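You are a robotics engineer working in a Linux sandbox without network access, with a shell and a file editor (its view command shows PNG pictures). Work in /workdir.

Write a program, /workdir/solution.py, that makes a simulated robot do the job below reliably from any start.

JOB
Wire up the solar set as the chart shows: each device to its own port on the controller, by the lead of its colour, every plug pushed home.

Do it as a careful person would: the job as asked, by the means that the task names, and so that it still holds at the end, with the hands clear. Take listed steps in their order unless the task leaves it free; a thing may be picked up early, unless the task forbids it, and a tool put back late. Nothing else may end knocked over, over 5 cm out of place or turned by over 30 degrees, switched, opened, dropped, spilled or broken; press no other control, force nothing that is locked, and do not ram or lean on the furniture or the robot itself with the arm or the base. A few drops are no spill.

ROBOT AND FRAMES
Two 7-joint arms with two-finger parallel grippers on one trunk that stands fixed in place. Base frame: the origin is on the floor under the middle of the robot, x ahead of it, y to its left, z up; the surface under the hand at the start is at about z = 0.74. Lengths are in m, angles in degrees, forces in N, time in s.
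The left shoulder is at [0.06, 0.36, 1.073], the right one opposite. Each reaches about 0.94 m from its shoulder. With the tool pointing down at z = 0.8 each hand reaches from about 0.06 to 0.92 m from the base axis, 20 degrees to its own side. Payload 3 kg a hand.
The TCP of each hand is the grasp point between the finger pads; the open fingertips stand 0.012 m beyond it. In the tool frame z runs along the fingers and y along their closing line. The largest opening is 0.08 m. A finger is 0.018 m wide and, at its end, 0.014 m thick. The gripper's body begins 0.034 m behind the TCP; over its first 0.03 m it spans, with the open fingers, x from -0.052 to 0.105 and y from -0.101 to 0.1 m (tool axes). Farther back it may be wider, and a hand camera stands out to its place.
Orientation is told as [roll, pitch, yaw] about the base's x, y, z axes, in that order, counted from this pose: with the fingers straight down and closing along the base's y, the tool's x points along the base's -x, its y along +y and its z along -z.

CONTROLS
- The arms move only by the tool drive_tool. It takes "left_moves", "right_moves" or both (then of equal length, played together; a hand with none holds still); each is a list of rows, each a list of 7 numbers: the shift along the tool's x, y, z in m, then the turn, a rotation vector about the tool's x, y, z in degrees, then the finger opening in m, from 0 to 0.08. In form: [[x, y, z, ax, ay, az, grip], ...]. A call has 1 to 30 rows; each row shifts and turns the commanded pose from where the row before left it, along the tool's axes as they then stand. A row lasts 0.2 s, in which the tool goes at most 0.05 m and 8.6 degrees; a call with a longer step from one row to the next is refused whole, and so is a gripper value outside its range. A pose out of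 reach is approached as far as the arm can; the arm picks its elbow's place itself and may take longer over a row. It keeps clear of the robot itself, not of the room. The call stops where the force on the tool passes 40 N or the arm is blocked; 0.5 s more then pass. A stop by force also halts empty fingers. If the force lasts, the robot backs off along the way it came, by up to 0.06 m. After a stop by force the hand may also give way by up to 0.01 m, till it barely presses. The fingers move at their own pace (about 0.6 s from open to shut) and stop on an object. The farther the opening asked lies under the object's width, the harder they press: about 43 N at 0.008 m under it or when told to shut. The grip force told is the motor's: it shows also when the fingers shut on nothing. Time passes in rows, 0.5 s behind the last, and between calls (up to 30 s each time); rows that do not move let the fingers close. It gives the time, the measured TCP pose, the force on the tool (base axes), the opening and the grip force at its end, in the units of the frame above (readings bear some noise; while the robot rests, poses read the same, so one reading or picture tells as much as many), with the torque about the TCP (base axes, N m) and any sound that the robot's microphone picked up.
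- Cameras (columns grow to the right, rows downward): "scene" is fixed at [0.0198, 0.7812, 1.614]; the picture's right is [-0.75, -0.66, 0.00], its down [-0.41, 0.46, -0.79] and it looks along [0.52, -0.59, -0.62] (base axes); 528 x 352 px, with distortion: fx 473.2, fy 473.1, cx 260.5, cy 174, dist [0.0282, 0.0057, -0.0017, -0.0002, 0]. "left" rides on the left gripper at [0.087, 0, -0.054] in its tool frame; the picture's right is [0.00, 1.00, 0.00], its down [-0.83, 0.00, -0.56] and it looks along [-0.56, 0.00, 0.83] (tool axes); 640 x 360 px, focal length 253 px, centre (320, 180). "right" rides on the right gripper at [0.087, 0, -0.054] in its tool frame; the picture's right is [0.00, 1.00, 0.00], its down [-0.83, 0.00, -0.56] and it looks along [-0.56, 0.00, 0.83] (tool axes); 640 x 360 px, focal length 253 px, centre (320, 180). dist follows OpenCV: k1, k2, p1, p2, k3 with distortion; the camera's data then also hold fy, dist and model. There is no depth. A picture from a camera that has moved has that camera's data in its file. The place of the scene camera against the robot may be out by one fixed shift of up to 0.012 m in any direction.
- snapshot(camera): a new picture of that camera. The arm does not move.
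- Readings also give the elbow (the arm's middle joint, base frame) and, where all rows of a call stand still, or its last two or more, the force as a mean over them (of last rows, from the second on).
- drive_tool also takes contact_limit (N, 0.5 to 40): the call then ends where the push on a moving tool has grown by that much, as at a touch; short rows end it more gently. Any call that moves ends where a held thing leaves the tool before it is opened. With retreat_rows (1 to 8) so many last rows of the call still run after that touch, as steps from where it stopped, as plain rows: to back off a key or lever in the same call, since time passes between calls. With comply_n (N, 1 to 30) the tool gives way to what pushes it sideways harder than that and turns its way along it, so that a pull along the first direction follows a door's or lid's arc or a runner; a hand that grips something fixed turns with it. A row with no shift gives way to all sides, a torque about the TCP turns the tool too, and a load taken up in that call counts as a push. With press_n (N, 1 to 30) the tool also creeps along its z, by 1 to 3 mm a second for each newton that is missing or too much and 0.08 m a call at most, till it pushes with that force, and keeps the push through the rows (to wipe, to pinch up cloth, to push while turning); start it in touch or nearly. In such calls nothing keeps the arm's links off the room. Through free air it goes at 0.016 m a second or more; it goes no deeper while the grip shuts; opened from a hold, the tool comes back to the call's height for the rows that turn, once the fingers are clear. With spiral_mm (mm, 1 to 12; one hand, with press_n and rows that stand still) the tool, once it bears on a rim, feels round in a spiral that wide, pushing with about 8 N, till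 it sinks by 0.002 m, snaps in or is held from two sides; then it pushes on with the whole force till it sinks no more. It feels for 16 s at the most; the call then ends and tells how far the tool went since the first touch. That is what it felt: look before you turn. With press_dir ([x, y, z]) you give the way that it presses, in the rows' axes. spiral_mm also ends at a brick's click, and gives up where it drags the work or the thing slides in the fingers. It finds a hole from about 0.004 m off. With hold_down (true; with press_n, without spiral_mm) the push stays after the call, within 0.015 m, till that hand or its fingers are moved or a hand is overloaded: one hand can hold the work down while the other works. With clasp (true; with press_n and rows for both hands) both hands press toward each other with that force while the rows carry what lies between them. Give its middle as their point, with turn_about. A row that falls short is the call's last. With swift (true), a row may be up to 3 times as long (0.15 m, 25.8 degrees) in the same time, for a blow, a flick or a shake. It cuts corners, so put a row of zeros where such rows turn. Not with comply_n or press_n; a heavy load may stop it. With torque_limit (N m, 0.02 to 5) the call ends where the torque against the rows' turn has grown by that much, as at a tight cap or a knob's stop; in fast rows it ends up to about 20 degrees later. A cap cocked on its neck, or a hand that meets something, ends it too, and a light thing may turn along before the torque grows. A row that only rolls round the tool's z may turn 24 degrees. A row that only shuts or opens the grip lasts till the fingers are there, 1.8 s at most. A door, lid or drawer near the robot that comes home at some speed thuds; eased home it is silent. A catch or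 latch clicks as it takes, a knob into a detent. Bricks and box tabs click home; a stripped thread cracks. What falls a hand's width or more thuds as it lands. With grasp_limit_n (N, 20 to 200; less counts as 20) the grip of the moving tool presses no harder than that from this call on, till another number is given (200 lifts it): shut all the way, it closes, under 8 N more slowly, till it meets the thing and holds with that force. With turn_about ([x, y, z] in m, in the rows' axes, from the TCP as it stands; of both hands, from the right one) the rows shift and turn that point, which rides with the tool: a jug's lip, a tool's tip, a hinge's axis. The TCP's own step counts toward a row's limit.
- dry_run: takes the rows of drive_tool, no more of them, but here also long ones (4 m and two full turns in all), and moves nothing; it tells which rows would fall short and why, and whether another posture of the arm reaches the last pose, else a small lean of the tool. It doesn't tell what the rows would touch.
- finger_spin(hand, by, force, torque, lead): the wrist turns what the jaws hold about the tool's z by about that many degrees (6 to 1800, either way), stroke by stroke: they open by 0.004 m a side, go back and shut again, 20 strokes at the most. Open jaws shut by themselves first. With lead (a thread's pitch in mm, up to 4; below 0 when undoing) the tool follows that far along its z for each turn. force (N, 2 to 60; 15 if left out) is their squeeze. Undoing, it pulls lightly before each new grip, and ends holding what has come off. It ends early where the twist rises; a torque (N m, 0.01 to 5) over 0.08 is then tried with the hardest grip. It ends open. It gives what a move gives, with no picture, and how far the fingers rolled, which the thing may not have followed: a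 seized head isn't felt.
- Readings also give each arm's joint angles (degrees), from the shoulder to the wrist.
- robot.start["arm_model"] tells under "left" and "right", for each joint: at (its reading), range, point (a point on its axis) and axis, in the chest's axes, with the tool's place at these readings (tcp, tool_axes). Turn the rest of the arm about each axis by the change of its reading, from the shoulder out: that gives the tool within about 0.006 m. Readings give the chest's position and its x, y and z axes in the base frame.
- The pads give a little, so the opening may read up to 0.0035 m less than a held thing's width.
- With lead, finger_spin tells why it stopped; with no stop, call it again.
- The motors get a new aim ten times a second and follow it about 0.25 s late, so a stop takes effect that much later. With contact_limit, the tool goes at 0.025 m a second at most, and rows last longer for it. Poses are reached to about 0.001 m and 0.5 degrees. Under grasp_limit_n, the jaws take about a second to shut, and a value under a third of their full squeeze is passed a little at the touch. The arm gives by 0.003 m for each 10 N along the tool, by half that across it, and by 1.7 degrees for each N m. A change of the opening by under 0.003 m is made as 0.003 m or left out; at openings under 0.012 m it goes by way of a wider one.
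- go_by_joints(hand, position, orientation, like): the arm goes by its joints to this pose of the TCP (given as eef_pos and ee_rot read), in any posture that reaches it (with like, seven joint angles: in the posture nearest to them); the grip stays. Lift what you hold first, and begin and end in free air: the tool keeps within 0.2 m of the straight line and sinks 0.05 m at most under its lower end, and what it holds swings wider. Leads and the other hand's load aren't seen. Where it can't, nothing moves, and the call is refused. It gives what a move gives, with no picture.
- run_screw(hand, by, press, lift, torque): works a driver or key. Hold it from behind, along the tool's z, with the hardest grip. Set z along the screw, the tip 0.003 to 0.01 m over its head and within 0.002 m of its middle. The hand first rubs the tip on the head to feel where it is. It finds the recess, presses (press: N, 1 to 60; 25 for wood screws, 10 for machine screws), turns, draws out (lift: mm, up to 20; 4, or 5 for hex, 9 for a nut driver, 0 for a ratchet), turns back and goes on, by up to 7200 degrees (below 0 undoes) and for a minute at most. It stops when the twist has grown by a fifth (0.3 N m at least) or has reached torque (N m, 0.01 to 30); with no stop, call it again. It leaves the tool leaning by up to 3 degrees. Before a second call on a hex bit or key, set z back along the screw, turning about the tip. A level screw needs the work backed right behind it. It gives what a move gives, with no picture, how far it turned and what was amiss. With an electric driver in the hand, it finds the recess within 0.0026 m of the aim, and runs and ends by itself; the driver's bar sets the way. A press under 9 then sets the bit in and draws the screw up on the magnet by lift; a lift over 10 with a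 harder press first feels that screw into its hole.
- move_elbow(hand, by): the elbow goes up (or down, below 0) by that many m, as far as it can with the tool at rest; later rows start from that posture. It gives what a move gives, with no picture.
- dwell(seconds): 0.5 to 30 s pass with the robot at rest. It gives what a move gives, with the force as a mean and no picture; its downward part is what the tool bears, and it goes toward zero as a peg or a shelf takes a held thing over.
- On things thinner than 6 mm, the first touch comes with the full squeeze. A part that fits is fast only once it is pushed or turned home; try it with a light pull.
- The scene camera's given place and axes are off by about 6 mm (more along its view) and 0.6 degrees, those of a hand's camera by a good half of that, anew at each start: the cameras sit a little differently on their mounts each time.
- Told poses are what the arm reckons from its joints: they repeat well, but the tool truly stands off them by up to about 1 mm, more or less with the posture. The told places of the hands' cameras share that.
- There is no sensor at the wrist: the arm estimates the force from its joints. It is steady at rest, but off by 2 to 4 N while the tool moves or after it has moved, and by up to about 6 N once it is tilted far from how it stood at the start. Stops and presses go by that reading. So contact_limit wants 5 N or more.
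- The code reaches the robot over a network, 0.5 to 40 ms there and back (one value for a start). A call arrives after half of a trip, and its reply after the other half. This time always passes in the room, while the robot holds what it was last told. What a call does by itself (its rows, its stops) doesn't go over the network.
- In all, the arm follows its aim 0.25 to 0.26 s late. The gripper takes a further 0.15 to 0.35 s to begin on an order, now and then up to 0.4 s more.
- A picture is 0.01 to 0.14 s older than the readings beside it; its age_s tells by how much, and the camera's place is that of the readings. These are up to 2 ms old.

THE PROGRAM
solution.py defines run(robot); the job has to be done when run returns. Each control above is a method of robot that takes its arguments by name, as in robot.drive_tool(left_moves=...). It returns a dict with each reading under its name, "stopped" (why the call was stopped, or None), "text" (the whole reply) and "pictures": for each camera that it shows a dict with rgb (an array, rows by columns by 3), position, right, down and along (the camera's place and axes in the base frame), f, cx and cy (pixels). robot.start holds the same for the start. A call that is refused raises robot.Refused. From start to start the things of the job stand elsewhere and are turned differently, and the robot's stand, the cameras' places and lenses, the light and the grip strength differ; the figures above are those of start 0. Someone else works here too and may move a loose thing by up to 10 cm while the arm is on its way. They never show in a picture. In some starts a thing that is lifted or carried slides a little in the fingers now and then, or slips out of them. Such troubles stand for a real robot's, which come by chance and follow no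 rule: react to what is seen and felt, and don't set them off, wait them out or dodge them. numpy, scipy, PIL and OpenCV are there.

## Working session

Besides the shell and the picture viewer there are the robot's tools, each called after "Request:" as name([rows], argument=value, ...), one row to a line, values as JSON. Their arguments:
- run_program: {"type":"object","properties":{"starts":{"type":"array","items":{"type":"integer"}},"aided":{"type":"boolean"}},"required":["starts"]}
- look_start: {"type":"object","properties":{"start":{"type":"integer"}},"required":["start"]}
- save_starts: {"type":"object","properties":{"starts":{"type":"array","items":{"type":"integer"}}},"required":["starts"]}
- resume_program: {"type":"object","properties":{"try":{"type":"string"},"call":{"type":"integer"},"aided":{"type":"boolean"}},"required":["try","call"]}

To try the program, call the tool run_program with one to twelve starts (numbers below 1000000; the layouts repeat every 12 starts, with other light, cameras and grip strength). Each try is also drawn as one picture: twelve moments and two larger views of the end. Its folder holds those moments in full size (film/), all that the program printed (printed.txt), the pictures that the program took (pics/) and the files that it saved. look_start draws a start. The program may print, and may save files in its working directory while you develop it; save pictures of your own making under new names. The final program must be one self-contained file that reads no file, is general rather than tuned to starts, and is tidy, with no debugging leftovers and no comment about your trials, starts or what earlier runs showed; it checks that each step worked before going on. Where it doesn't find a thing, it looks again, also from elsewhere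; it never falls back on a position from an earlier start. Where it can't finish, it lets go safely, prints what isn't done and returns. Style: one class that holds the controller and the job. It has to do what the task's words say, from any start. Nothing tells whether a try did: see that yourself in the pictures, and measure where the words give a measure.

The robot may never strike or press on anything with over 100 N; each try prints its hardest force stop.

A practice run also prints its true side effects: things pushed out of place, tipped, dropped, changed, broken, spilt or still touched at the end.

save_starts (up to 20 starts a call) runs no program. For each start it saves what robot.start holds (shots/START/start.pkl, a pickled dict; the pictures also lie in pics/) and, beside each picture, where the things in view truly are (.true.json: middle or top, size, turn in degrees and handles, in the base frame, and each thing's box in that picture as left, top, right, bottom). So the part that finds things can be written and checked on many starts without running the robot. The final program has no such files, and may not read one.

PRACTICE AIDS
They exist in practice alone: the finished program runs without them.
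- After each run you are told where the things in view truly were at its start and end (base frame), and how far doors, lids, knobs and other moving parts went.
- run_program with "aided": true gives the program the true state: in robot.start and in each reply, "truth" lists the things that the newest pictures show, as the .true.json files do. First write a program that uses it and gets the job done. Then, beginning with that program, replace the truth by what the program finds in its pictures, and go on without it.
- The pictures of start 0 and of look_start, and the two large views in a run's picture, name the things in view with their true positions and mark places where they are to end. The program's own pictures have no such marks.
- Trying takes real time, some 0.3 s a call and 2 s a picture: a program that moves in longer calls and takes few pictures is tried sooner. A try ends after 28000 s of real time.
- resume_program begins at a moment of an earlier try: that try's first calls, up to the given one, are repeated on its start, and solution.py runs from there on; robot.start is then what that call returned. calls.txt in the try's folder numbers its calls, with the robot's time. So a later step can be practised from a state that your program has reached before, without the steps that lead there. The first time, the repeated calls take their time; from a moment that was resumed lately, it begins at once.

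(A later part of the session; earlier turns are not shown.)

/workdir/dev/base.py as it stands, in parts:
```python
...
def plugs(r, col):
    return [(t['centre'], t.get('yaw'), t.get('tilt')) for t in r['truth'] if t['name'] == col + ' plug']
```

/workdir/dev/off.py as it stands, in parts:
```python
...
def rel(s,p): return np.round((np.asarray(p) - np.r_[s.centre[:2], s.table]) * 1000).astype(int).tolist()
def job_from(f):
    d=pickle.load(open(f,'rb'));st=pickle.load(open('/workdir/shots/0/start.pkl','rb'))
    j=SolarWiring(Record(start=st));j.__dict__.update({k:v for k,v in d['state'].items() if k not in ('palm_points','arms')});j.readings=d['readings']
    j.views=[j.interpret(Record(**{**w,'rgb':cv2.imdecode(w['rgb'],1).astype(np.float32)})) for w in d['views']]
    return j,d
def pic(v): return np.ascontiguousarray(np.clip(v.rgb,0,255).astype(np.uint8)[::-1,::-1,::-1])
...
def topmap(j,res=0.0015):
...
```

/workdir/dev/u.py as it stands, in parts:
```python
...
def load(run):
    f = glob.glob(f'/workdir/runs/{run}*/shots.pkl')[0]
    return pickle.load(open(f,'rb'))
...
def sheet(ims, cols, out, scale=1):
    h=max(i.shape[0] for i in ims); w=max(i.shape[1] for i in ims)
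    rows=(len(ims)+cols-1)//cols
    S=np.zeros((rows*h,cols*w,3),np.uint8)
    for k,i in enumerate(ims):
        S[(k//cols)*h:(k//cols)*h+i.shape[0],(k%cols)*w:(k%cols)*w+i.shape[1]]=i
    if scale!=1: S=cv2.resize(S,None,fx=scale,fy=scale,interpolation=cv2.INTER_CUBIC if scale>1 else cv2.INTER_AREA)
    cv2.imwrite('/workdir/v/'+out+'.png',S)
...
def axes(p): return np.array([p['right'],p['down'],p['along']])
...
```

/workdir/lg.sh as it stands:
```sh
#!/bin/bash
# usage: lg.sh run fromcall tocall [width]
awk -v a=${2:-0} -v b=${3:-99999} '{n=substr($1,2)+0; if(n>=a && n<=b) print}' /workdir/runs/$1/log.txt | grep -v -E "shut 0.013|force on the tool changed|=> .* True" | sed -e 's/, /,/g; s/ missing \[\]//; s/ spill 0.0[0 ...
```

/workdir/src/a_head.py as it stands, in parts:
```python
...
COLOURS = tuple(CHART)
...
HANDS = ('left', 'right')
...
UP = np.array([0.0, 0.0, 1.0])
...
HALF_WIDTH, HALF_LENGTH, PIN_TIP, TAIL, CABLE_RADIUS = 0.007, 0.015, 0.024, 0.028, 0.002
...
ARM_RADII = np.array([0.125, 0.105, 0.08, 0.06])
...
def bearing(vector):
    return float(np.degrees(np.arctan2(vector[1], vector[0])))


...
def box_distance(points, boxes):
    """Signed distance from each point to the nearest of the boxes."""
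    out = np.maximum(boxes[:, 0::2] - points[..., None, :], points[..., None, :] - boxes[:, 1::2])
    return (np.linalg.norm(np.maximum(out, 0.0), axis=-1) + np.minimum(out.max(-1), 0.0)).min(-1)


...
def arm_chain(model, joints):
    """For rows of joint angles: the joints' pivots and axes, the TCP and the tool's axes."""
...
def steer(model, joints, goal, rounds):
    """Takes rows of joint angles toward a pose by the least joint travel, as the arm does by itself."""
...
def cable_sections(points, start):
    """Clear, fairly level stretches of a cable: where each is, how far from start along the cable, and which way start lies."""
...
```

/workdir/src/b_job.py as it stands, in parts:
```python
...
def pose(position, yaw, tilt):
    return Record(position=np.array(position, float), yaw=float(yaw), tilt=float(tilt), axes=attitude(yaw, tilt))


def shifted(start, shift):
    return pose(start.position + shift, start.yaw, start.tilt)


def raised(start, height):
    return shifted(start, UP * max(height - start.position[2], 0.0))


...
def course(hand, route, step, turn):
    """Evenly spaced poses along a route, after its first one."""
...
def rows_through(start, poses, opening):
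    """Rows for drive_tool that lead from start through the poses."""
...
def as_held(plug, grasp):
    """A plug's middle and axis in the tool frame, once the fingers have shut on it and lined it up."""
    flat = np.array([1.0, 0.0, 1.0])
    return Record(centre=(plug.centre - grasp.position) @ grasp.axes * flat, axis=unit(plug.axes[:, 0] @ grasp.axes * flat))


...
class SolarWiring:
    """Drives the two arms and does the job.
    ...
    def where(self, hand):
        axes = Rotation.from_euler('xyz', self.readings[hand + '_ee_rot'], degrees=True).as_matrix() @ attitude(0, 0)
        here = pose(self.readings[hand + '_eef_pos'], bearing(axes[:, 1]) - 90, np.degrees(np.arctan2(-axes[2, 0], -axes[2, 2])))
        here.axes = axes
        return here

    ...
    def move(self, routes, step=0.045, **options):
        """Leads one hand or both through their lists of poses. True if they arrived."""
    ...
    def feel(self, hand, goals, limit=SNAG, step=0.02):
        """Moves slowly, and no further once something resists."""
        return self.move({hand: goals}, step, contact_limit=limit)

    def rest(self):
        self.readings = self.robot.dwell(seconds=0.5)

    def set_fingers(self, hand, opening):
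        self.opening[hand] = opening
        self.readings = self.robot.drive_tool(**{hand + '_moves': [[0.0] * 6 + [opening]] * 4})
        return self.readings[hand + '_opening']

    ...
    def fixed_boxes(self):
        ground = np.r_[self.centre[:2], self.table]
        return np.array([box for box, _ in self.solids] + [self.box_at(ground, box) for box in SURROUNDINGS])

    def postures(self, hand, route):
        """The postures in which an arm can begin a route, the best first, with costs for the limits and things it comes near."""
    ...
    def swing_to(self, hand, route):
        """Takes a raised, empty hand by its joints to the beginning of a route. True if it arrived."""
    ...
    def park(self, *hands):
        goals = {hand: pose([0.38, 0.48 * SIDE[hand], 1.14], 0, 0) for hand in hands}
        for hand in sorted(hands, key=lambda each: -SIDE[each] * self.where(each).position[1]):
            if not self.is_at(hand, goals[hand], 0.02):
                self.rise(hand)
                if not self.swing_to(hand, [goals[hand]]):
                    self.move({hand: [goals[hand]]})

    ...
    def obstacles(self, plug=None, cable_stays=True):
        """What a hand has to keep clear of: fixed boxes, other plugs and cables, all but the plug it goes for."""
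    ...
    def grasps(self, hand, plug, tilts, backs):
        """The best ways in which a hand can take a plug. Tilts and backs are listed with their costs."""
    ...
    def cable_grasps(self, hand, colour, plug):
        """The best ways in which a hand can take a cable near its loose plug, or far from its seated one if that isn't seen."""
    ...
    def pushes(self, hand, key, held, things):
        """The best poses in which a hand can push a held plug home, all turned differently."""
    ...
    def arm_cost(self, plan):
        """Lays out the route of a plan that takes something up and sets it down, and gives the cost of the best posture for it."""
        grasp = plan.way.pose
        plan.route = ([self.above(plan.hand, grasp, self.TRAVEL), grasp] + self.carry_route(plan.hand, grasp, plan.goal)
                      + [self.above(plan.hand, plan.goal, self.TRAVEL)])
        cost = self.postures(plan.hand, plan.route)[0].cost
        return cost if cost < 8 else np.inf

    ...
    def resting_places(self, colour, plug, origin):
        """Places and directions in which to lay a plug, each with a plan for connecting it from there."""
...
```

View /workdir/v/a.png

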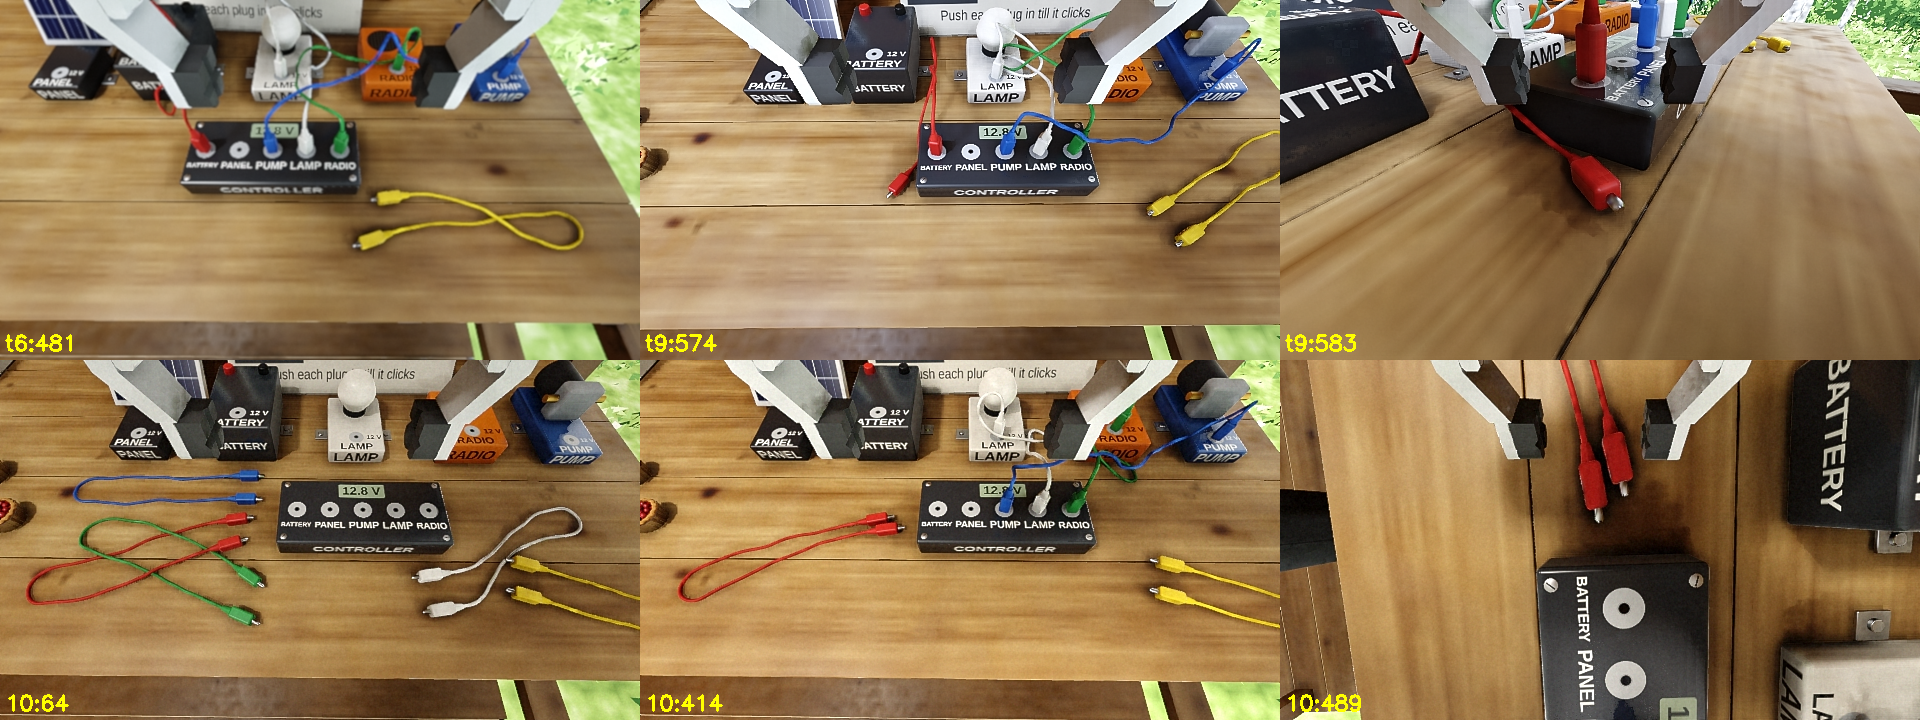

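```bash
cd /workdir/dev && cat > d6.py <<'EOF'
from off import *
j,d=job_from(glob.glob('/workdir/runs/011_start6/k0481*')[0])
c='yellow';key=(c,'port')
for plug in j.plugs[c]:
  for hand in HANDS:
    things=j.obstacles(plug,cable_stays=False)
    ways=j.grasps(hand, plug, ((-45, 0.0), (-40, 0.5), (-50, 0.5)), ((0.007, 0.0), (0.01, 0.5), (0.004, 0.7)))
    print(rel(j,plug.centre),hand,[(w.style,round(w.cost,1)) for w in ways])
    for w in ways:
        P=j.pushes(hand,key,as_held(plug,w.pose),things)
        print('   ',[(p.pose.yaw,round(p.cost,1),round(j.arm_cost(Record(hand=hand,way=w,goal=p.pose)),1)) for p in P])
        for p in P[:1]:
            plan=Record(hand=hand,way=w,goal=p.pose);j.arm_cost(plan);print('      ',[(np.round(x.joints).astype(int).tolist(),round(x.cost,1)) for x in j.postures(hand,plan.route)[:2]])
print(j.centre)
L=j.resting_places(c,j.plugs[c][0],j.plugs[c][0].centre);print(len(L),[(rel(j,l.centre),l.hand,round(l.cost,1)) for l in L[:5]], set(l.hand for l in L))
EOF
python3 d6.py; cd ..; ./lg.sh 011_start2 380 520 | grep -v -E "touches|SPIRAL.*snap|held"
```

```text
[-55, -155, 7] left []
[-55, -155, 7] right [((-45, 0, 0.007, 0.003), np.float64(1.5)), ((-40, 0, 0.007, 0.003), np.float64(1.6))]
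    [(0.0, np.float64(2.2), inf)]
       [([28, 11, -35, 125, 53, 72, 45], np.float64(9.4)), ([39, 13, -47, 125, 55, 75, 44], np.float64(9.4))]
    [(0.0, np.float64(2.0), inf)]
       [([32, 9, -37, 126, 49, 68, 48], np.float64(12.8)), ([43, 11, -49, 126, 51, 70, 47], np.float64(12.8))]
[-110, -128, 7] left []
[-110, -128, 7] right [((-40, 0, 0.007, 0.003), np.float64(1.3)), ((-40, 0, 0.007, 0.0055), np.float64(1.9))]
    [(0.0, np.float64(2.0), inf)]
       [([36, 3, -37, 133, 42, 68, 45], np.float64(13.0)), ([53, 4, -55, 133, 43, 69, 44], np.float64(13.3))]
    [(0.0, np.float64(1.5), inf)]
       [([36, 3, -37, 133, 42, 68, 45], np.float64(13.2)), ([53, 4, -55, 133, 43, 69, 44], np.float64(13.4))]
[ 0.6241 -0.1315  0.776 ]
150 [([-55, -205, 7], 'right', np.float64(3.2)), ([-30, -205, 7], 'right', np.float64(3.2)), ([-5, -205, 7], 'right', np.float64(3.4)), ([-55, -230, 7], 'right', np.float64(3.5)), ([-55, -205, 7], 'right', np.float64(3.6))] {'right'}
[396 939s] REFUSED go_by_joints {'hand': 'right','position': [0.642,-0.419,0.982],'orientation': [0.0,24.0,0.0],'like': [49.415,62.18,-81.522,89.582,47.64,102.095,-36.847]} it found no way t
[405 948s] SURVEY r[-81,346,7]@124 y[-118,-147,7]@114 y[-159,-165,7]@114
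[405 948s] CONNECT ('red','device') left [-81,346,7] style (-45,0,0.007,0.003) 0.03 gcost 0.2 cost 2.0 yaw -56->-20
[428 1010s] insert True depth 9.8 off [-0.1,-0.4,-9.3] 21s F [-4.6,-0.2,6.3]
[432 1023s] REFUSED go_by_joints {'hand': 'right','position': [0.642,-0.419,0.982],'orientation': [0.0,24.0,0.0],'like': [49.415,62.18,-81.522,89.582,47.64,102.095,-36.847]} it found no way 
[441 1031s] SURVEY y[-118,-147,7]@114 y[-159,-165,7]@114
[441 1031s] => yellow None
[449 1043s] SURVEY y[-118,-148,7]@114 y[-158,-165,7]@115
[449 1043s] TRANSFER yellow right [-118,-148,7] style (-20,0,0.009,0.003) to [-80,-230,7] @114 gcost 1.5 cost 8.2
[478 1111s] SURVEY y[-113,-218,7]@125 y[-82,-224,7]@133
[478 1111s] TRANSFER yellow right [-82,-224,7] style (-20,15,0.009,0.0055) to [-80,-305,7] @158 gcost 4.2 cost 10.4
[507 1177s] SURVEY y[-106,-306,7]@-159 y[-124,-216,7]@140
[507 1177s] CONNECT ('yellow','port') right [-106,-306,7] style (-45,-15,0.007,0.003) 0.036 gcost 1.5 cost 6.0 yaw 6->0
```

```bash
cd /workdir/dev && cat > d6.py <<'EOF'
from off import *
j,d=job_from(glob.glob('/workdir/runs/011_start6/k0481*')[0])
print(j.arms['right']['range'].tolist())
c='yellow';key=(c,'port');hand='right'
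plug=j.plugs[c][0]
things=j.obstacles(plug,cable_stays=False)
w=j.grasps(hand, plug, ((-45, 0.0), (-40, 0.5), (-50, 0.5)), ((0.007, 0.0), (0.01, 0.5), (0.004, 0.7)))[0]
p=j.pushes(hand,key,as_held(plug,w.pose),things)[0]
plan=Record(hand=hand,way=w,goal=p.pose);j.arm_cost(plan)
boxes=j.fixed_boxes()
seen=[]
for P in j.postures(hand,plan.route)[:14]:
    if any(np.abs(P.joints-s).max()<6 for s in seen): continue
    seen.append(P.joints)
    q=P.joints[None];out=[]
    for g in plan.route[:1]+course(hand,plan.route,0.09,25):
        q=steer(j.arms[hand],q,g,3);a=arm_chain(j.arms[hand],q);e,wr,fl=a.pivots[:,3],a.pivots[:,4],a.pivots[:,6]
        out.append((q[0],(box_distance(np.stack([e,(e+wr)/2,wr,fl],1),boxes)-ARM_RADII).min(),e[0,2]))
    Q=np.array([o[0] for o in out]);print(round(P.cost,1),np.round(Q.min(0)).astype(int),np.round(Q.max(0)).astype(int),'gap',round(min(o[1] for o in out),3),'elbow',round(min(o[2] for o in out),3))
for hand in HANDS:
  for tilt in (45,40):
    g=pose(p.pose.position,0,tilt)
    print(hand,tilt,[(np.round(P.joints).astype(int).tolist(),round(P.cost,1)) for P in j.postures(hand,[g,g])[:30:6]])
EOF
python3 d6.py; cd ..; grep -h -o "q \[.*\]" runs/0{08,09,11}*/log.txt | tr -d 'q[],' | awk '{print $6}' | sort -n | head -8 | tr '\n' ' '
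```

```text
[[-164.0, 164.0], [-99.0, 99.0], [-164.0, 164.0], [6.0, 174.0], [-164.0, 164.0], [-33.0, 179.0], [-209.0, 119.0]]
9.4 [ 22  11 -69 119 -19 -24  23] [ 93  56 -27 135  73  72  66] gap 0.039 elbow 1.204
9.4 [ 30  13 -64 119  10 -24  22] [ 94  51 -35 136  77  75  44] gap 0.039 elbow 1.22
11.8 [ 38  20 -65 118  36 -27  -3] [ 95  49 -23 131  83  80  41] gap 0.039 elbow 1.233
13.5 [ 10  10 -70 119 -69 -29  26] [ 86  69 -14 131  66  70 106] gap 0.039 elbow 1.156
30.3 [ 44  31 -77 118  48 -31 -42] [100  54 -10 128  87  90  37] gap 0.039 elbow 1.217
60.7 [ -34   10    2  118 -124   18   38] [ 22  40  29 127  44  65 119] gap 0.039 elbow 1.268
61.2 [ -26    9   -5  117 -123   16   35] [ 29  38  22 128  47  66 119] gap 0.039 elbow 1.273
62.8 [ -19    9  -13  117 -123   14   33] [ 36  37  15 128  51  67 119] gap 0.039 elbow 1.276
64.5 [ -49   12   13  118 -124   22   45] [ 12  44  45 128  40  63 119] gap 0.039 elbow 1.255
69.6 [  -3    9  -41  116 -123    4   29] [ 61  36   4 129  60  69 119] gap 0.04 elbow 1.278
left 45 [([76, 73, -48, 63, 164, -29, -142], np.float64(46.0)), ([85, 62, -47, 107, -2, -1, 68], np.float64(80.2)), ([96, 77, -55, 100, 66, 9, 16], np.float64(87.7)), ([104, 92, -68, 98, 88, 24, 10], np.float64(97.4)), ([29, 46, 13, 98, -98, 34, 119], np.float64(212.9))]
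left 40 [([79, 57, -42, 106, -2, 2, 63], np.float64(74.7)), ([83, 60, -43, 106, 18, 3, 47], np.float64(80.2)), ([94, 74, -54, 100, 65, 14, 15], np.float64(85.3)), ([63, 71, -26, 55, 164, -33, -110], np.float64(106.9)), ([27, 46, 15, 98, -90, 32, 114], np.float64(209.6))]
right 45 [([65, 46, -41, 107, -141, 2, -175], np.float64(61.0)), ([90, 67, -53, 111, 131, 7, -59], np.float64(93.9)), ([78, 57, -52, 129, -13, -24, 69], np.float64(102.9)), ([28, 34, -3, 116, -124, 21, -209], np.float64(117.3)), ([34, 46, 7, 119, 55, -33, -22], np.float64(236.4))]
right 40 [([61, 46, -39, 105, -135, -4, -184], np.float64(54.9)), ([68, 51, -37, 100, 164, -7, -114], np.float64(71.9)), ([74, 52, -49, 127, -24, -19, 73], np.float64(83.7)), ([70, 49, -41, 129, -4, -19, 52], np.float64(96.7)), ([9, 36, 16, 117, -115, 24, 119], np.float64(152.9))]
-32.7 -26.2 -23.7 -23.2 -22.6 -22.6 -22.5 -22.2 
```

```bash
cd /workdir; grep -E "q \[" runs/0{08,09,11}*/log.txt | awk -F'q \\[' '{split($2,a,","); if (a[6]+0<-10) print}' | cut -c6-230 | head -30
```

```text
008_start10/log.txt:[178 334s]    move failed right off [1.0, 1.6, 87.2] 0 0 goal [ 0.6879 -0.4322  0.8051] 205 F [-0.3, -0.2, 0.6] q [-34.0, 37.5, 12.2, 110.1, -94.8, -26.2, -129.1]
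008_start10/log.txt:[348 688s]    move failed right off [0.2, 2.4, 0.4] 0 0 goal [ 0.5655 -0.3428  0.8051] 238 F [-0.5, -2.0, 1.6] q [-56.4, 55.0, 39.8, 112.6, -144.6, -23.2, -122.3]
008_start10/log.txt:[365 720s]    move failed right off [0.3, 4.9, 9.7] 1 0 goal [ 0.5669 -0.3393  0.8026] 237 F [0.6, -1.3, 1.4] q [-57.8, 55.4, 42.6, 112.8, -148.0, -22.2, -118.2]
008_start10/log.txt:[378 755s]    move failed right off [0.1, 16.9, 5.2] 1 0 goal [ 0.5655 -0.3432  0.8051] 238 F [0.1, -1.2, 0.3] q [-56.8, 55.1, 41.7, 113.9, -144.8, -21.7, -122.0]
008_start10/log.txt:[485 957s]    move failed right off [-0.1, 4.7, 1.5] 1 0 goal [ 0.5652 -0.3427  0.8026] 238 F [0.4, -0.7, 1.3] q [-56.8, 55.5, 40.6, 112.8, -145.6, -22.5, -121.8]
008_start10/log.txt:[486 958s]    move failed right off [-8.8, -148.3, -184.0] 238 -37 goal [ 0.5735 -0.1905  0.9907] 0 F [0.2, -0.7, 1.4] q [-57.0, 55.0, 40.7, 113.0, -145.5, -22.6, -121.6]
008_start10/log.txt:[488 962s]    move failed right off [-0.3, 1.5, -69.7] 0 0 goal [ 0.5644 -0.3385  1.0398] 238 F [0.0, -2.2, 1.0] q [-68.7, 39.5, 62.5, 113.7, -163.6, -32.7, -88.2]
008_start10/log.txt:[508 996s]    move failed right off [0.7, -0.6, 13.9] 0 0 goal [ 0.5674 -0.3379  0.7876] 237 F [-1.2, -0.8, 1.6] q [-56.9, 56.0, 40.6, 112.7, -144.7, -21.7, -122.3]
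008_start10/log.txt:[510 998s]    move failed right off [1.1, 0.0, 42.8] 0 0 goal [ 0.5674 -0.3379  0.7576] 237 F [-1.1, -0.8, 2.0] q [-56.9, 56.1, 40.6, 112.7, -144.7, -21.5, -122.4]
008_start10/log.txt:[512 1000s]    move failed right off [11.6, 19.6, -145.9] 0 0 goal [ 0.5552 -0.3587  0.9498] 237 F [-0.1, 0.0, 1.3] q [-57.3, 55.5, 40.8, 113.3, -144.6, -21.6, -122.3]
008_start10/log.txt:[525 1032s]    move failed right off [0.1, 0.6, 9.0] 0 0 goal [ 0.5657 -0.3433  0.8026] 238 F [1.6, -1.2, 2.1] q [-56.9, 54.1, 40.1, 113.0, -144.2, -23.7, -122.4]
008_start10/log.txt:[629 1216s]    move failed right off [-0.0, 0.8, 7.8] 0 0 goal [ 0.5676 -0.3377  0.7876] 238 F [1.5, -1.0, 1.3] q [-56.3, 56.8, 39.7, 112.3, -143.6, -22.0, -124.4]
008_start10/log.txt:[631 1218s]    move failed right off [-0.5, 1.3, 36.6] 0 0 goal [ 0.5676 -0.3377  0.7576] 238 F [2.1, -1.0, 1.4] q [-56.2, 57.0, 39.6, 112.3, -143.5, -22.0, -124.5]
008_start10/log.txt:[633 1221s]    move failed right off [3.9, 26.9, -132.9] 1 -1 goal [ 0.5541 -0.3575  0.9498] 238 F [1.0, -1.5, 1.4] q [-57.9, 53.5, 41.4, 115.7, -142.7, -22.6, -124.1]
008_start10/log.txt:[647 1256s]    move failed right off [-0.5, 21.4, 6.7] 1 -1 goal [ 0.5655 -0.3432  0.8026] 238 F [2.3, -0.5, 1.5] q [-57.6, 56.0, 43.3, 113.9, -147.2, -20.7, -119.7]
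009_start5/log.txt:[838 2102s]    move failed right off [1.3, 30.8, 0.3] 0 0 goal [-15, 31, 74] -5 F [-1.1, -1.9, 2.2] q [74, 56, -50, 119, -13, -14, 70]
```

```bash
cd /workdir; for s in 0 1 2 3 4 5 6 7 8 9 10 11; do grep -E "SPIRAL" runs/011_start$s/log.txt | grep -v snap | sed "s/^/$s /; s/chest axes.*//; s/it sank and bears.*/SANK/; s/   */ /g" ; done; echo; cat runs/011_start*/log.txt | grep SPIRAL | grep snap | awk '{print $4}' | tr -d s | sort -n | awk '{a[NR]=$1} END{print NR, a[int(NR*.1)], a[int(NR*.5)], a[int(NR*.9)], a[NR]}';  cat runs/011_start*/log.txt | grep SPIRAL | grep snap | awk '{print $6}' | sort -n | tr '\n' ' '; echo; for s in 0 1 2 3 4 5 7 8 11; do ./lg.sh 011_start$s 0 9999 150 | grep -E "failed|heard|False|None|UNSEAT|STOP|swing" | sed "s/^/$s /"; done
```

```text
3 [188 399s] SPIRAL 6.8s depth 6.0 went [' [-0.0021, 0.0015, -0.0041]'] F [1.2, -2.2, -0.1] rot [-2.3, -1.2, 2.1] SANK
3 [264 601s] SPIRAL 5.5s depth 7.0 went [' [-0.0022, -0.0006, -0.0061]'] F [4.4, 1.7, 3.3] rot [-0.1, -3.0, 0.6] SANK
3 [274 629s] SPIRAL 8.3s depth 6.1 went [' [-0.0016, -0.0012, -0.004]'] F [4.5, 3.0, 3.1] rot [-1.4, -3.5, 1.7] SANK
3 [284 669s] SPIRAL 17.3s depth 4.4 went [' [0.0023, 0.0004, -0.0025]'] F [5.7, 1.3, 9.7] rot [2.4, -1.6, -4.3] 
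3 [294 712s] SPIRAL 17.4s depth 4.9 went [' [0.0022, 0.0006, -0.0026]'] F [-12.2, -0.8, 9.5] rot [3.4, -0.2, -5.6] 
4 [188 422s] SPIRAL 5.8s depth 5.6 went [' [0.0027, 0.001, -0.0059]'] F [0.9, -0.2, -0.7] rot [0.3, -2.6, 0.0] SANK
4 [403 954s] SPIRAL 7.1s depth 5.6 went [' [-0.0028, 0.0004, -0.0027]'] F [-0.2, 2.1, 0.1] rot [-1.9, -1.5, 1.9] SANK
5 [123 242s] SPIRAL 17.3s depth 5.3 went [' [0.0, 0.0015, -0.003]'] F [0.0, -1.4, 9.2] rot [-0.9, -0.2, -1.9] 
6 [123 241s] SPIRAL 10.1s depth 7.5 went [' [0.0002, -0.0004, -0.0041]'] F [1.3, 0.7, 1.4] rot [1.2, -1.9, -1.2] SANK
7 [255 610s] SPIRAL 10.3s depth 4.9 went [' [-0.0024, -0.0005, -0.0042]'] F [2.6, 0.7, 4.0] rot [0.4, -2.5, 0.0] SANK
9 [419 1002s] SPIRAL 7.1s depth 5.3 went [' [-0.0022, 0.002, -0.0033]'] F [2.4, 1.8, -1.4] rot [2.1, -2.5, -1.8] SANK
9 [429 1032s] SPIRAL 9.9s depth 6.3 went [' [-0.0006, 0.0011, -0.0041]'] F [2.2, 0.3, -2.9] rot [1.2, -2.9, -0.1] SANK
9 [439 1072s] SPIRAL 17.3s depth 5.4 went [' [0.0007, 0.0023, -0.0022]'] F [-12.1, 0.0, 5.9] rot [-1.9, -0.2, 1.9] 
9 [449 1104s] SPIRAL 7.0s depth 3.8 went [' [-0.0023, 0.0018, -0.0018]'] F [2.9, 1.8, -0.2] rot [2.8, -2.4, -4.0] SANK
9 [460 1150s] SPIRAL 17.3s depth 4.2 went [' [0.0006, 0.003, -0.0017]'] F [3.1, 14.4, 5.7] rot [-0.2, -0.2, -3.2] 
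9 [706 1735s] SPIRAL 17.3s depth 5.9 went [' [-0.001, -0.0009, -0.0036]'] F [17.5, 8.0, 1.7] rot [3.3, -1.2, -3.9] 
11 [351 832s] SPIRAL 3.4s depth 7.1 went [' [0.0005, 0.001, -0.0068]'] F [-3.6, 1.6, 4.4] rot [0.6, -1.5, -0.5] SANK
11 [361 859s] SPIRAL 8.1s depth 7.3 went [' [-0.0021, 0.0001, -0.0044]'] F [0.6, 0.2, 1.4] rot [-0.9, -3.4, 1.3] SANK
11 [371 885s] SPIRAL 3.4s depth 7.3 went [' [-0.0008, 0.0003, -0.0044]'] F [-2.1, 1.3, 0.7] rot [-0.7, -1.4, 0.5] SANK
11 [381 917s] SPIRAL 8.5s depth 7.4 went [' [-0.0013, 0.0004, -0.0045]'] F [2.0, 1.3, 1.0] rot [-0.8, -3.1, 0.5] SANK
11 [393 942s] SPIRAL 8.5s depth 7.6 went [' [-0.0007, -0.0001, -0.0044]'] F [-2.3, 1.1, 2.8] rot [-0.5, -2.3, 0.7] SANK

115 3.5 3.9 6.2 12.1
8.8 8.9 9.0 9.2 9.3 9.3 9.3 9.3 9.4 9.4 9.4 9.4 9.4 9.4 9.4 9.5 9.5 9.5 9.5 9.5 9.5 9.5 9.5 9.5 9.5 9.5 9.6 9.6 9.6 9.6 9.6 9.6 9.6 9.6 9.6 9.6 9.6 9.6 9.6 9.6 9.6 9.6 9.6 9.6 9.6 9.7 9.7 9.7 9.7 9.7 9.7 9.7 9.7 9.7 9.7 9.7 9.7 9.7 9.7 9.7 9.7 9.7 9.7 9.7 9.7 9.8 9.8 9.8 9.8 9.8 9.8 9.8 9.8 9.8 9.8 9.8 9.8 9.8 9.8 9.8 9.9 9.9 9.9 9.9 9.9 9.9 9.9 9.9 9.9 9.9 9.9 10.0 10.0 10.0 10.0 10.0 10.0 10.0 10.0 10.1 10.1 10.1 10.2 10.2 10.2 10.2 10.2 10.3 10.3 10.3 10.3 10.5 11.0 11.2 11.7 
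1 [417 972s] => yellow False
1 [492 1147s] => white None
1 [633 1468s] TRANSFER white right None style cable 0.170 to [-80,-330,7] @-81 gcost 5.8 cost 14.2
2 [441 1031s] => yellow None
4 [367 867s] take failed fill 1.00 [0.1,0.2,0.1]
4 [370 878s] => red False
5 [128 250s] move failed right off [28.6,7.2,1.0] 0 0 goal [128,3,67] -60 F [0.9,-2.1,-1.0] q [44,80,-41,47,-6,60,96]
8 [212 465s] {} STOP stopped in row 1 (right hand): the force on the tool passed its limit at 40 N (the readings are from after the []
8 [386 891s] TRANSFER green right None style cable 0.170 to [-105,245,7] @83 gcost 4.5 cost 13.4
8 [395 915s] move failed right off [181.5,-182.0,-58.5] -109 0 goal [-111,195,200] 83 F [-5.2,0.0,-3.9] q [-9,47,32,85,-28,57,57]
8 [398 917s] move failed right off [-9.2,-2.2,-11.9] 0 -1 goal [74,14,160] -27 F [-5.4,-0.4,-6.4] q [-9,45,32,86,-27,58,56]
8 [405 930s] => green False
11 [386 927s] move failed right off [37.3,36.6,-1.0] 0 0 goal [132,-378,67] 0 F [-4.6,0.4,1.0] q [32,67,-38,79,126,15,-91]
11 [394 945s] insert False depth -11.1 off [-1.2,1.9,18.7] 131s F [-0.8,-0.4,-1.5]
11 [403 995s] => blue False
```

```bash
cd /workdir/dev && ls ../runs/011_start*/*fail* ../runs/011_start*/x* | sed 's/.*runs.011_//' | tr '\n' ' '; python3 - <<'EOF'
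from off import *
ims=[]
for f in sorted(glob.glob('/workdir/runs/011_start*/k*insertfail*')):
    d=pickle.load(open(f,'rb'));im=np.ascontiguousarray(cv2.imdecode(d['views'][0]['rgb'],1)[::-1,::-1,::-1][:352]);cv2.putText(im,f[22:36],(5,340),0,0.7,(0,255,255),2);ims.append(im)
for f in ['011_start11/x0388','011_start5/x0130','011_start9/x0463','011_start8/x0397']:
    for g in glob.glob('/workdir/runs/'+f+'*'):
        im=cv2.imread(g)[:,:640].copy();cv2.putText(im,f[9:],(5,340),0,0.7,(0,255,255),2);ims.append(im)
sheet(ims,3,'a')
EOF
```

```text
start10/k0275_takefail.pkl start10/k0450_takefail.pkl start10/k0489_takefail.pkl start10/k0609_takefail.pkl start10/k0658_takefail.pkl start11/k0396_insertfail.pkl start11/x0388_snag.jpg start4/k0367_takefail.pkl start5/x0130_snag.jpg start8/x0397_snag.jpg start8/x0400_snag.jpg start9/k0465_insertfail.pkl start9/k0496_takefail.pkl start9/k0583_takefail.pkl start9/k0605_takefail.pkl start9/k0740_takefail.pkl start9/k0762_takefail.pkl start9/k0784_takefail.pkl start9/k0806_takefail.pkl start9/k0828_takefail.pkl start9/x0463_snag.jpg start9/x0709_snag.jpg 
```

View /workdir/v/a.png

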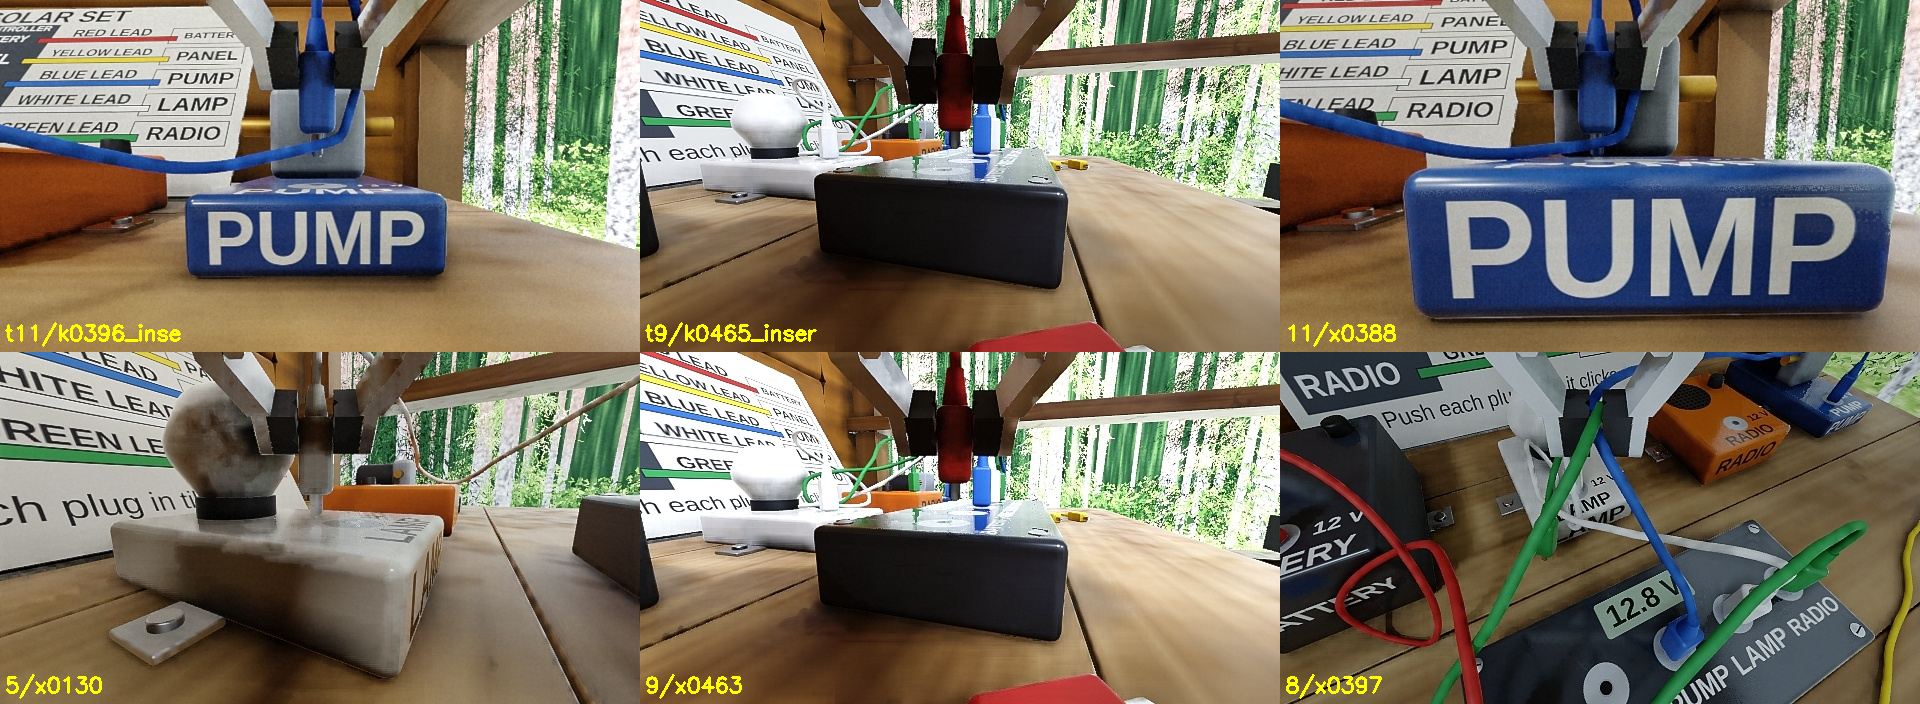

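```bash
cd /workdir; ./lg.sh 011_start8 170 225 | grep -v touches; sed -n 208,216p runs/011_start8/calls.txt;  ./lg.sh 011_start8 340 480 | grep -v -E "touches|SPIRAL.*snap"; echo;  ./lg.sh 011_start1 360 700 | grep -v -E "touches|SPIRAL.*snap|held"; echo; ./lg.sh 011_start4 350 372
```

```text
[179 379s] held True [7.6,0.0,9.8] true [7.5,-0.7,9.7] fill 1.00
[189 417s] SPIRAL 4.0s depth 9.5 went [' [-0.0005,-0.0005,-0.006]'] snap F [0.2,-1.3,0.4] rot [0.0,-1.4,-0.1] 
[189 417s] insert True depth 9.5 off [-1.0,-0.9,-8.3] 20s F [0.2,-1.3,0.4]
[202 438s] SURVEY r[-121,100,7]@-97 r[-165,106,7]@-97 y[-138,-85,7]@111 y[-97,-70,7]@110 b[98,222,7]@-51 g[-116,190,7]@-94 g[-15,181,7]@-82
[202 438s] CONNECT ('blue','device') right [98,222,7] style (-45,28,0.01,0.003) 0.041 gcost 8.9 cost 12.4 yaw 157->20
[212 465s] {} STOP stopped in row 1 (right hand): the force on the tool passed its limit at 40 N (the readings are from after the []
[215 469s] held True [16.1,0.0,13.9] true [3.5,-0.6,12.7] fill 1.00
208 458.6 s snapshot
209 460.2 s drive_tool
210 461.2 s dwell
211 463.6 s drive_tool
212 465.1 s drive_tool
213 467.8 s drive_tool
214 468.9 s dwell
215 468.9 s snapshot
216 492.6 s drive_tool
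[340 790s] SURVEY y[-138,-85,7]@111 y[-97,-70,7]@110 g[-149,237,7]@161 missing ['green']
[340 790s] CONNECT ('green','port') right [-149,237,7] style (-45,0,0.007,0.003) 0.03 gcost 0.2 cost 4.0 yaw -19->50
[353 815s] held True [7.5,0.0,10.4] true [6.5,-0.1,10.9] fill 1.00
[363 857s] insert True depth 9.7 off [-1.8,-0.3,-9.1] 20s F [1.6,2.2,1.1]
[376 880s] SURVEY y[-138,-85,7]@111 y[-97,-70,7]@110 missing ['green']
[386 891s] SURVEY y[-97,-69,7]@112 y[-138,-85,7]@110 missing ['green']
[386 891s] TRANSFER green right None style cable 0.170 to [-105,245,7] @83 gcost 4.5 cost 13.4
[394 912s] shut 0.0044 30.1
[395 915s] move failed right off [181.5,-182.0,-58.5] -109 0 goal [-111,195,200] 83 F [-5.2,0.0,-3.9] q [-9,47,32,85,-28,57,57]
[398 917s] move failed right off [-9.2,-2.2,-11.9] 0 -1 goal [74,14,160] -27 F [-5.4,-0.4,-6.4] q [-9,45,32,86,-27,58,56]
[405 930s] => green False
[415 941s] SURVEY y[-138,-85,7]@110 y[-97,-70,7]@111 g[104,63,17]@150
[415 941s] TRANSFER green right [104,63,17] style cable 0.222 to [-5,-380,7] @-91 gcost 6.7 cost 15.1
[423 962s] shut 0.0029 30.1
[439 1019s] SURVEY y[-139,-85,7]@110 y[-96,-70,7]@107 g[-119,-73,7]@-109
[439 1019s] TRANSFER green right [-119,-73,7] style cable 0.048 to [-130,-380,7] @-114 gcost 9.9 cost 18.0
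[447 1044s] shut 0.0026 29.7
[463 1090s] SURVEY y[-139,-85,7]@110 y[-96,-70,7]@110 g[-120,-344,7]@-146
[463 1090s] CONNECT ('green','device') right [-120,-344,7] style (-40,0,0.007,0.003) 0.03 gcost 1.8 cost 5.9 yaw 34->25
[476 1116s] held True [6.9,0.0,10.5] true [8.2,-0.4,10.3] fill 1.00

[370 852s] SURVEY y[-90,-63,7]@98 y[-134,-69,7]@97 w[-75,-163,7]@89 w[-119,-162,7]@88
[370 852s] CONNECT ('yellow','port') right [-134,-69,7] style (-40,-15,0.01,0.0055) 0.036 gcost 6.7 cost 9.4 yaw -98->-10
[393 913s] insert True depth 10.3 off [-1.9,-0.2,-9.8] 20s F [-3.9,0.4,5.1]
[406 936s] SURVEY y[-77,-54,7]@113 w[-119,-162,7]@89 w[-75,-163,7]@89
[406 936s] TRANSFER yellow right [-77,-54,7] style cable 0.151 to [-105,320,7] @111 gcost 11.0 cost 15.6
[414 960s] shut 0.0 24.6
[417 972s] => yellow False
[427 982s] SURVEY y[-117,-98,7]@159 w[-119,-162,7]@88 w[-75,-163,7]@88
[427 982s] TRANSFER yellow left [-117,-98,7] style (0,0,0.004,0.003) to [-80,295,7] @108 gcost 1.5 cost 5.8
[456 1062s] SURVEY y[-81,299,12]@106 w[-75,-163,7]@88 w[-119,-162,7]@88
[456 1062s] CONNECT ('yellow','device') left [-81,299,12] style (-40,0,0.007,0.003) 0.03 gcost 0.5 cost 1.8 yaw -74->-40
[479 1123s] insert True depth 10.0 off [-0.7,0.1,-10.4] 21s F [-1.1,-1.6,6.1]
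[492 1147s] SURVEY w[-119,-161,7]@88 w[-75,-163,7]@88
[492 1147s] => white None
[500 1158s] SURVEY w[-119,-162,7]@88 w[-75,-163,7]@88
[500 1158s] TRANSFER white right [-75,-163,7] style (-20,0,0.004,0.003) to [-5,-255,7] @88 gcost 0.8 cost 18.3
[529 1226s] SURVEY w[-115,-172,7]@96 w[-3,-254,7]@88
[529 1226s] TRANSFER white right [-115,-172,7] style (-20,0,0.004,0.003) to [-80,-230,7] @121 gcost 0.9 cost 11.5
[558 1294s] SURVEY w[-78,-222,7]@105 w[17,-228,7]@70
[558 1294s] TRANSFER white right [-78,-222,7] style (-20,0,0.009,0.003) to [-80,-280,7] @130 gcost 2.5 cost 11.8
[587 1363s] SURVEY w[-80,-262,7]@102 w[3,-266,7]@71
[587 1363s] CONNECT ('white','port') right [-80,-262,7] style (-45,0,0.007,0.003) 0.03 gcost 2.4 cost 16.0 yaw -78->0
[610 1437s] insert True depth 9.6 off [-1.4,-2.1,-11.0] 27s F [-2.8,0.8,1.3]
[623 1459s] SURVEY  missing ['white']
[633 1468s] SURVEY  missing ['white']
[633 1468s] TRANSFER white right None style cable 0.170 to [-80,-330,7] @-81 gcost 5.8 cost 14.2
[641 1493s] shut 0.0027 33.0
[657 1541s] SURVEY w[-5,-314,7]@-24
[657 1541s] CONNECT ('white','device') right [-5,-314,7] style (-45,0,0.007,0.003) 0.03 gcost 1.9 cost 8.7 yaw 156->60
[680 1609s] insert True depth 9.7 off [-0.7,0.3,-9.8] 20s F [-1.6,0.0,2.3]
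[693 1632s] SURVEY 

[357 845s] SURVEY r[-109,70,16]@-126 y[-89,-47,7]@108 y[-131,-61,7]@108
[357 845s] CONNECT ('red','device') left [-109,70,16] style (-45,0,0.007,0.003) 0.03 gcost 1.7 cost 2.3 yaw 54->20
[367 867s] shut 0.0183 42.8
[367 867s] take failed fill 1.00 [0.1,0.2,0.1]
[370 878s] => red False
```

```bash
cd /workdir/dev && cat > d9.py <<'EOF'
from off import *
j,d=job_from(glob.glob('/workdir/runs/011_start9/k0574*')[0])
c='red';plug=j.plugs[c][0]
im,P=topmap(j,0.001)
S=cable_sections(j.cables[c],plug.centre-TAIL*plug.axes[:,0])
for s in S:
    print(rel(j,s.point),round(s.length,3),round(bearing(s.way)));cv2.circle(im,P(s.point),4,(255,0,255),1)
for hand in HANDS:
    print(hand,[(rel(j,w.pose.position),round(w.length,3),round(w.cost,1),w.pose.yaw) for w in j.cable_grasps(hand,c,plug)])
    print([(w.style,round(w.cost,1)) for w in j.grasps(hand, plug, ((-20, 0.0), (0, 0.2), (-45, 0.3), (15, 0.6)), ((0.004, 0.0), (0.0, 0.3), (0.009, 0.3)))])
    print([(w.style,round(w.cost,1)) for w in j.grasps(hand, plug, ((-20, 0.0), (0, 0.2), (-45, 0.3), (15, 0.6),(30,1)), ((0.004, 0.0), (0.0, 0.3), (-0.006, 0.3),(-0.011,1)))])
print([t for t in d['truth'] if 'red' in t['name']])
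sheet([im,pic(j.views[0]),pic(j.views[1]),pic(j.views[2]),pic(j.views[3])][:1]+[],1,'a')
EOF
python3 d9.py
```

```text
[-9, 126, 4] 0.005 -26
[-5, 124, 4] 0.013 160
[-33, 127, 33] 0.046 -25
[71, 108, 37] 1.621 -18
[84, 103, 41] 1.633 149
[89, 100, 39] 1.643 143
[92, 98, 37] 1.648 146
[94, 96, 35] 1.653 166
left []
[((15, -28, 0.0, 0.003), np.float64(6.5)), ((15, -28, 0.004, 0.003), np.float64(7.0))]
[((15, -15, -0.006, 0.003), np.float64(4.9)), ((30, -28, -0.006, 0.0055), np.float64(5.2))]
right []
[((15, -28, 0.0, 0.003), np.float64(6.5)), ((15, -28, 0.004, 0.003), np.float64(7.0))]
[((15, -15, -0.006, 0.003), np.float64(4.9)), ((30, -28, -0.006, 0.0055), np.float64(5.2))]
[{'name': 'red lead', 'centre': [0.724, 0.019, 0.794], 'corners': [[0.832, 0.022, 0.783], [0.614, 0.047, 0.746], [0.623, 0.008, 0.816], [0.832, 0.022, 0.778]], 'top_z': 0.844}, {'name': 'red plug', 'centre': [0.593, 0.059, 0.748], 'size': [0.014, 0.014, 0.052], 'yaw': -121.0, 'tilt': 96, 'foot_top_z': [0.739, 0.758]}, {'name': 'red plug', 'centre': [0.624, 0.008, 0.793], 'size': [0.014, 0.014, 0.052], 'yaw': 170.0, 'tilt': 2, 'foot_top_z': [0.767, 0.819]}]
```

View /workdir/v/a.png

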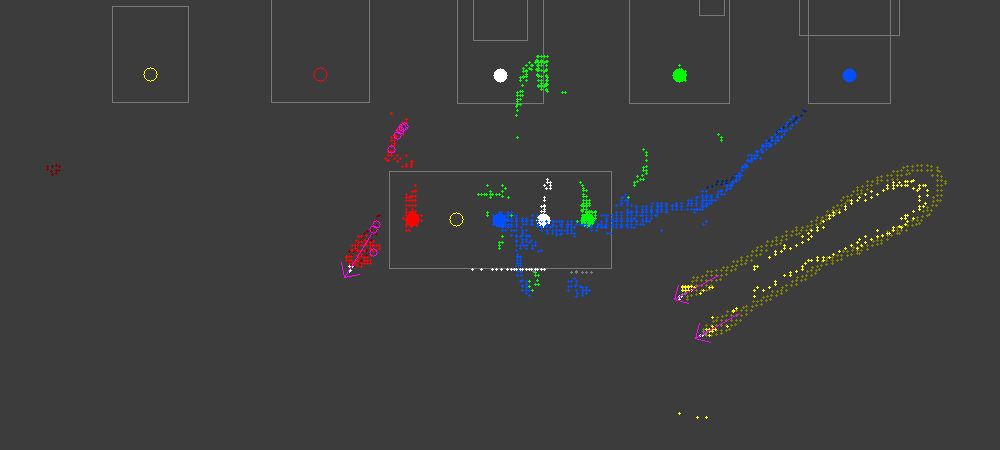

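```bash
cd /workdir && cat src/a_head.py src/b_job.py > solution.py && cat >> solution.py <<'EOF'
def run(robot):
    j = SolarWiring(robot); j.centre = np.array([0.625, -0.13, 0.7765])
    j.park('left', 'right')
    h = 'right'
    for like in ([78, 57, -52, 129, -13, -24, 69], [85, 55, -55, 129, 25, -24, 30], [80, 50, -55, 129, 55, -24, 0]):
        g = pose([0.66, -0.087, 0.93], 0, 40)
        try: j.readings = robot.go_by_joints(hand=h, position=g.position.tolist(), orientation=[0, -40, 0], like=like)
        except robot.Refused as e: print('refused', e); continue
        for x, t in ((0.64, 45), (0.62, 45), (0.6, 45), (0.6, 48), (0.6, 51), (0.58, 52)):
            g = pose([x, -0.087, 0.9], 0, t); ok = j.move({h: [g]}); w = j.where(h)
            print(x, t, ok, np.round((w.position - g.position) * 1000, 1), round(w.tilt - t, 1), np.round(j.readings[h + '_joint angles']), j.readings['stopped'])
        j.move({h: [pose([0.66, -0.087, 0.95], 0, 20)]}); j.park(h)
    def plugs(c):
        return [(np.array(t['centre']), t['yaw']) for t in robot.snapshot(camera='scene')['truth'] if t['name'] == c + ' plug']
    T = {c: [np.array(t['centre']) for t in robot.start['truth'] if t['name'] == c + ' plug'] for c in COLOURS}
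    for c, h, k, yaw, d, f in (('white', 'right', 0, 0, (-0.05, 0, 0), 6), ('white', 'right', 1, 90, (0.04, 0, 0), 6), ('yellow', 'right', 1, 30, (0.03, 0.04, 0), 10), ('blue', 'left', 0, 70, (-0.05, 0, 0), 4)):
        p = sorted(T[c], key=lambda x: x[0])[k]
        top = pose([p[0], p[1], 0.74 + 0.014 + 0.012], yaw, 0)
        j.opening[h] = 0.0
        j.swing_to(h, [raised(top, 0.95)]); j.set_fingers(h, 0.0); j.move({h: [shifted(top, 0.015 * UP)]}); j.rest()
        j.feel(h, [shifted(top, -0.004 * UP)], 5, 0.001); z = j.where(h).position[2]
        here = j.where(h)
        rows = rows_through(here, course(h, [here, shifted(here, np.array(d))], 0.004, 8), 0.0)
        j.readings = robot.drive_tool(**{h + '_moves': rows}, press_n=f)
        print(c, p, 'touch', round(z - top.position[2], 4), 'moved', np.round(j.where(h).position - here.position, 4), j.readings[h + '_wrist_force'], j.readings['stopped'])
        j.move({h: [raised(j.where(h), 0.9)]}); j.set_fingers(h, 0.08)
        print('   ', [(t['centre'], t['yaw']) for t in robot.snapshot(camera=h)['truth'] if t['name'] == c + ' plug'])
        j.move({h: [raised(j.where(h), 0.98)]}); j.park(h)
EOF
```

```text
(no output)
```

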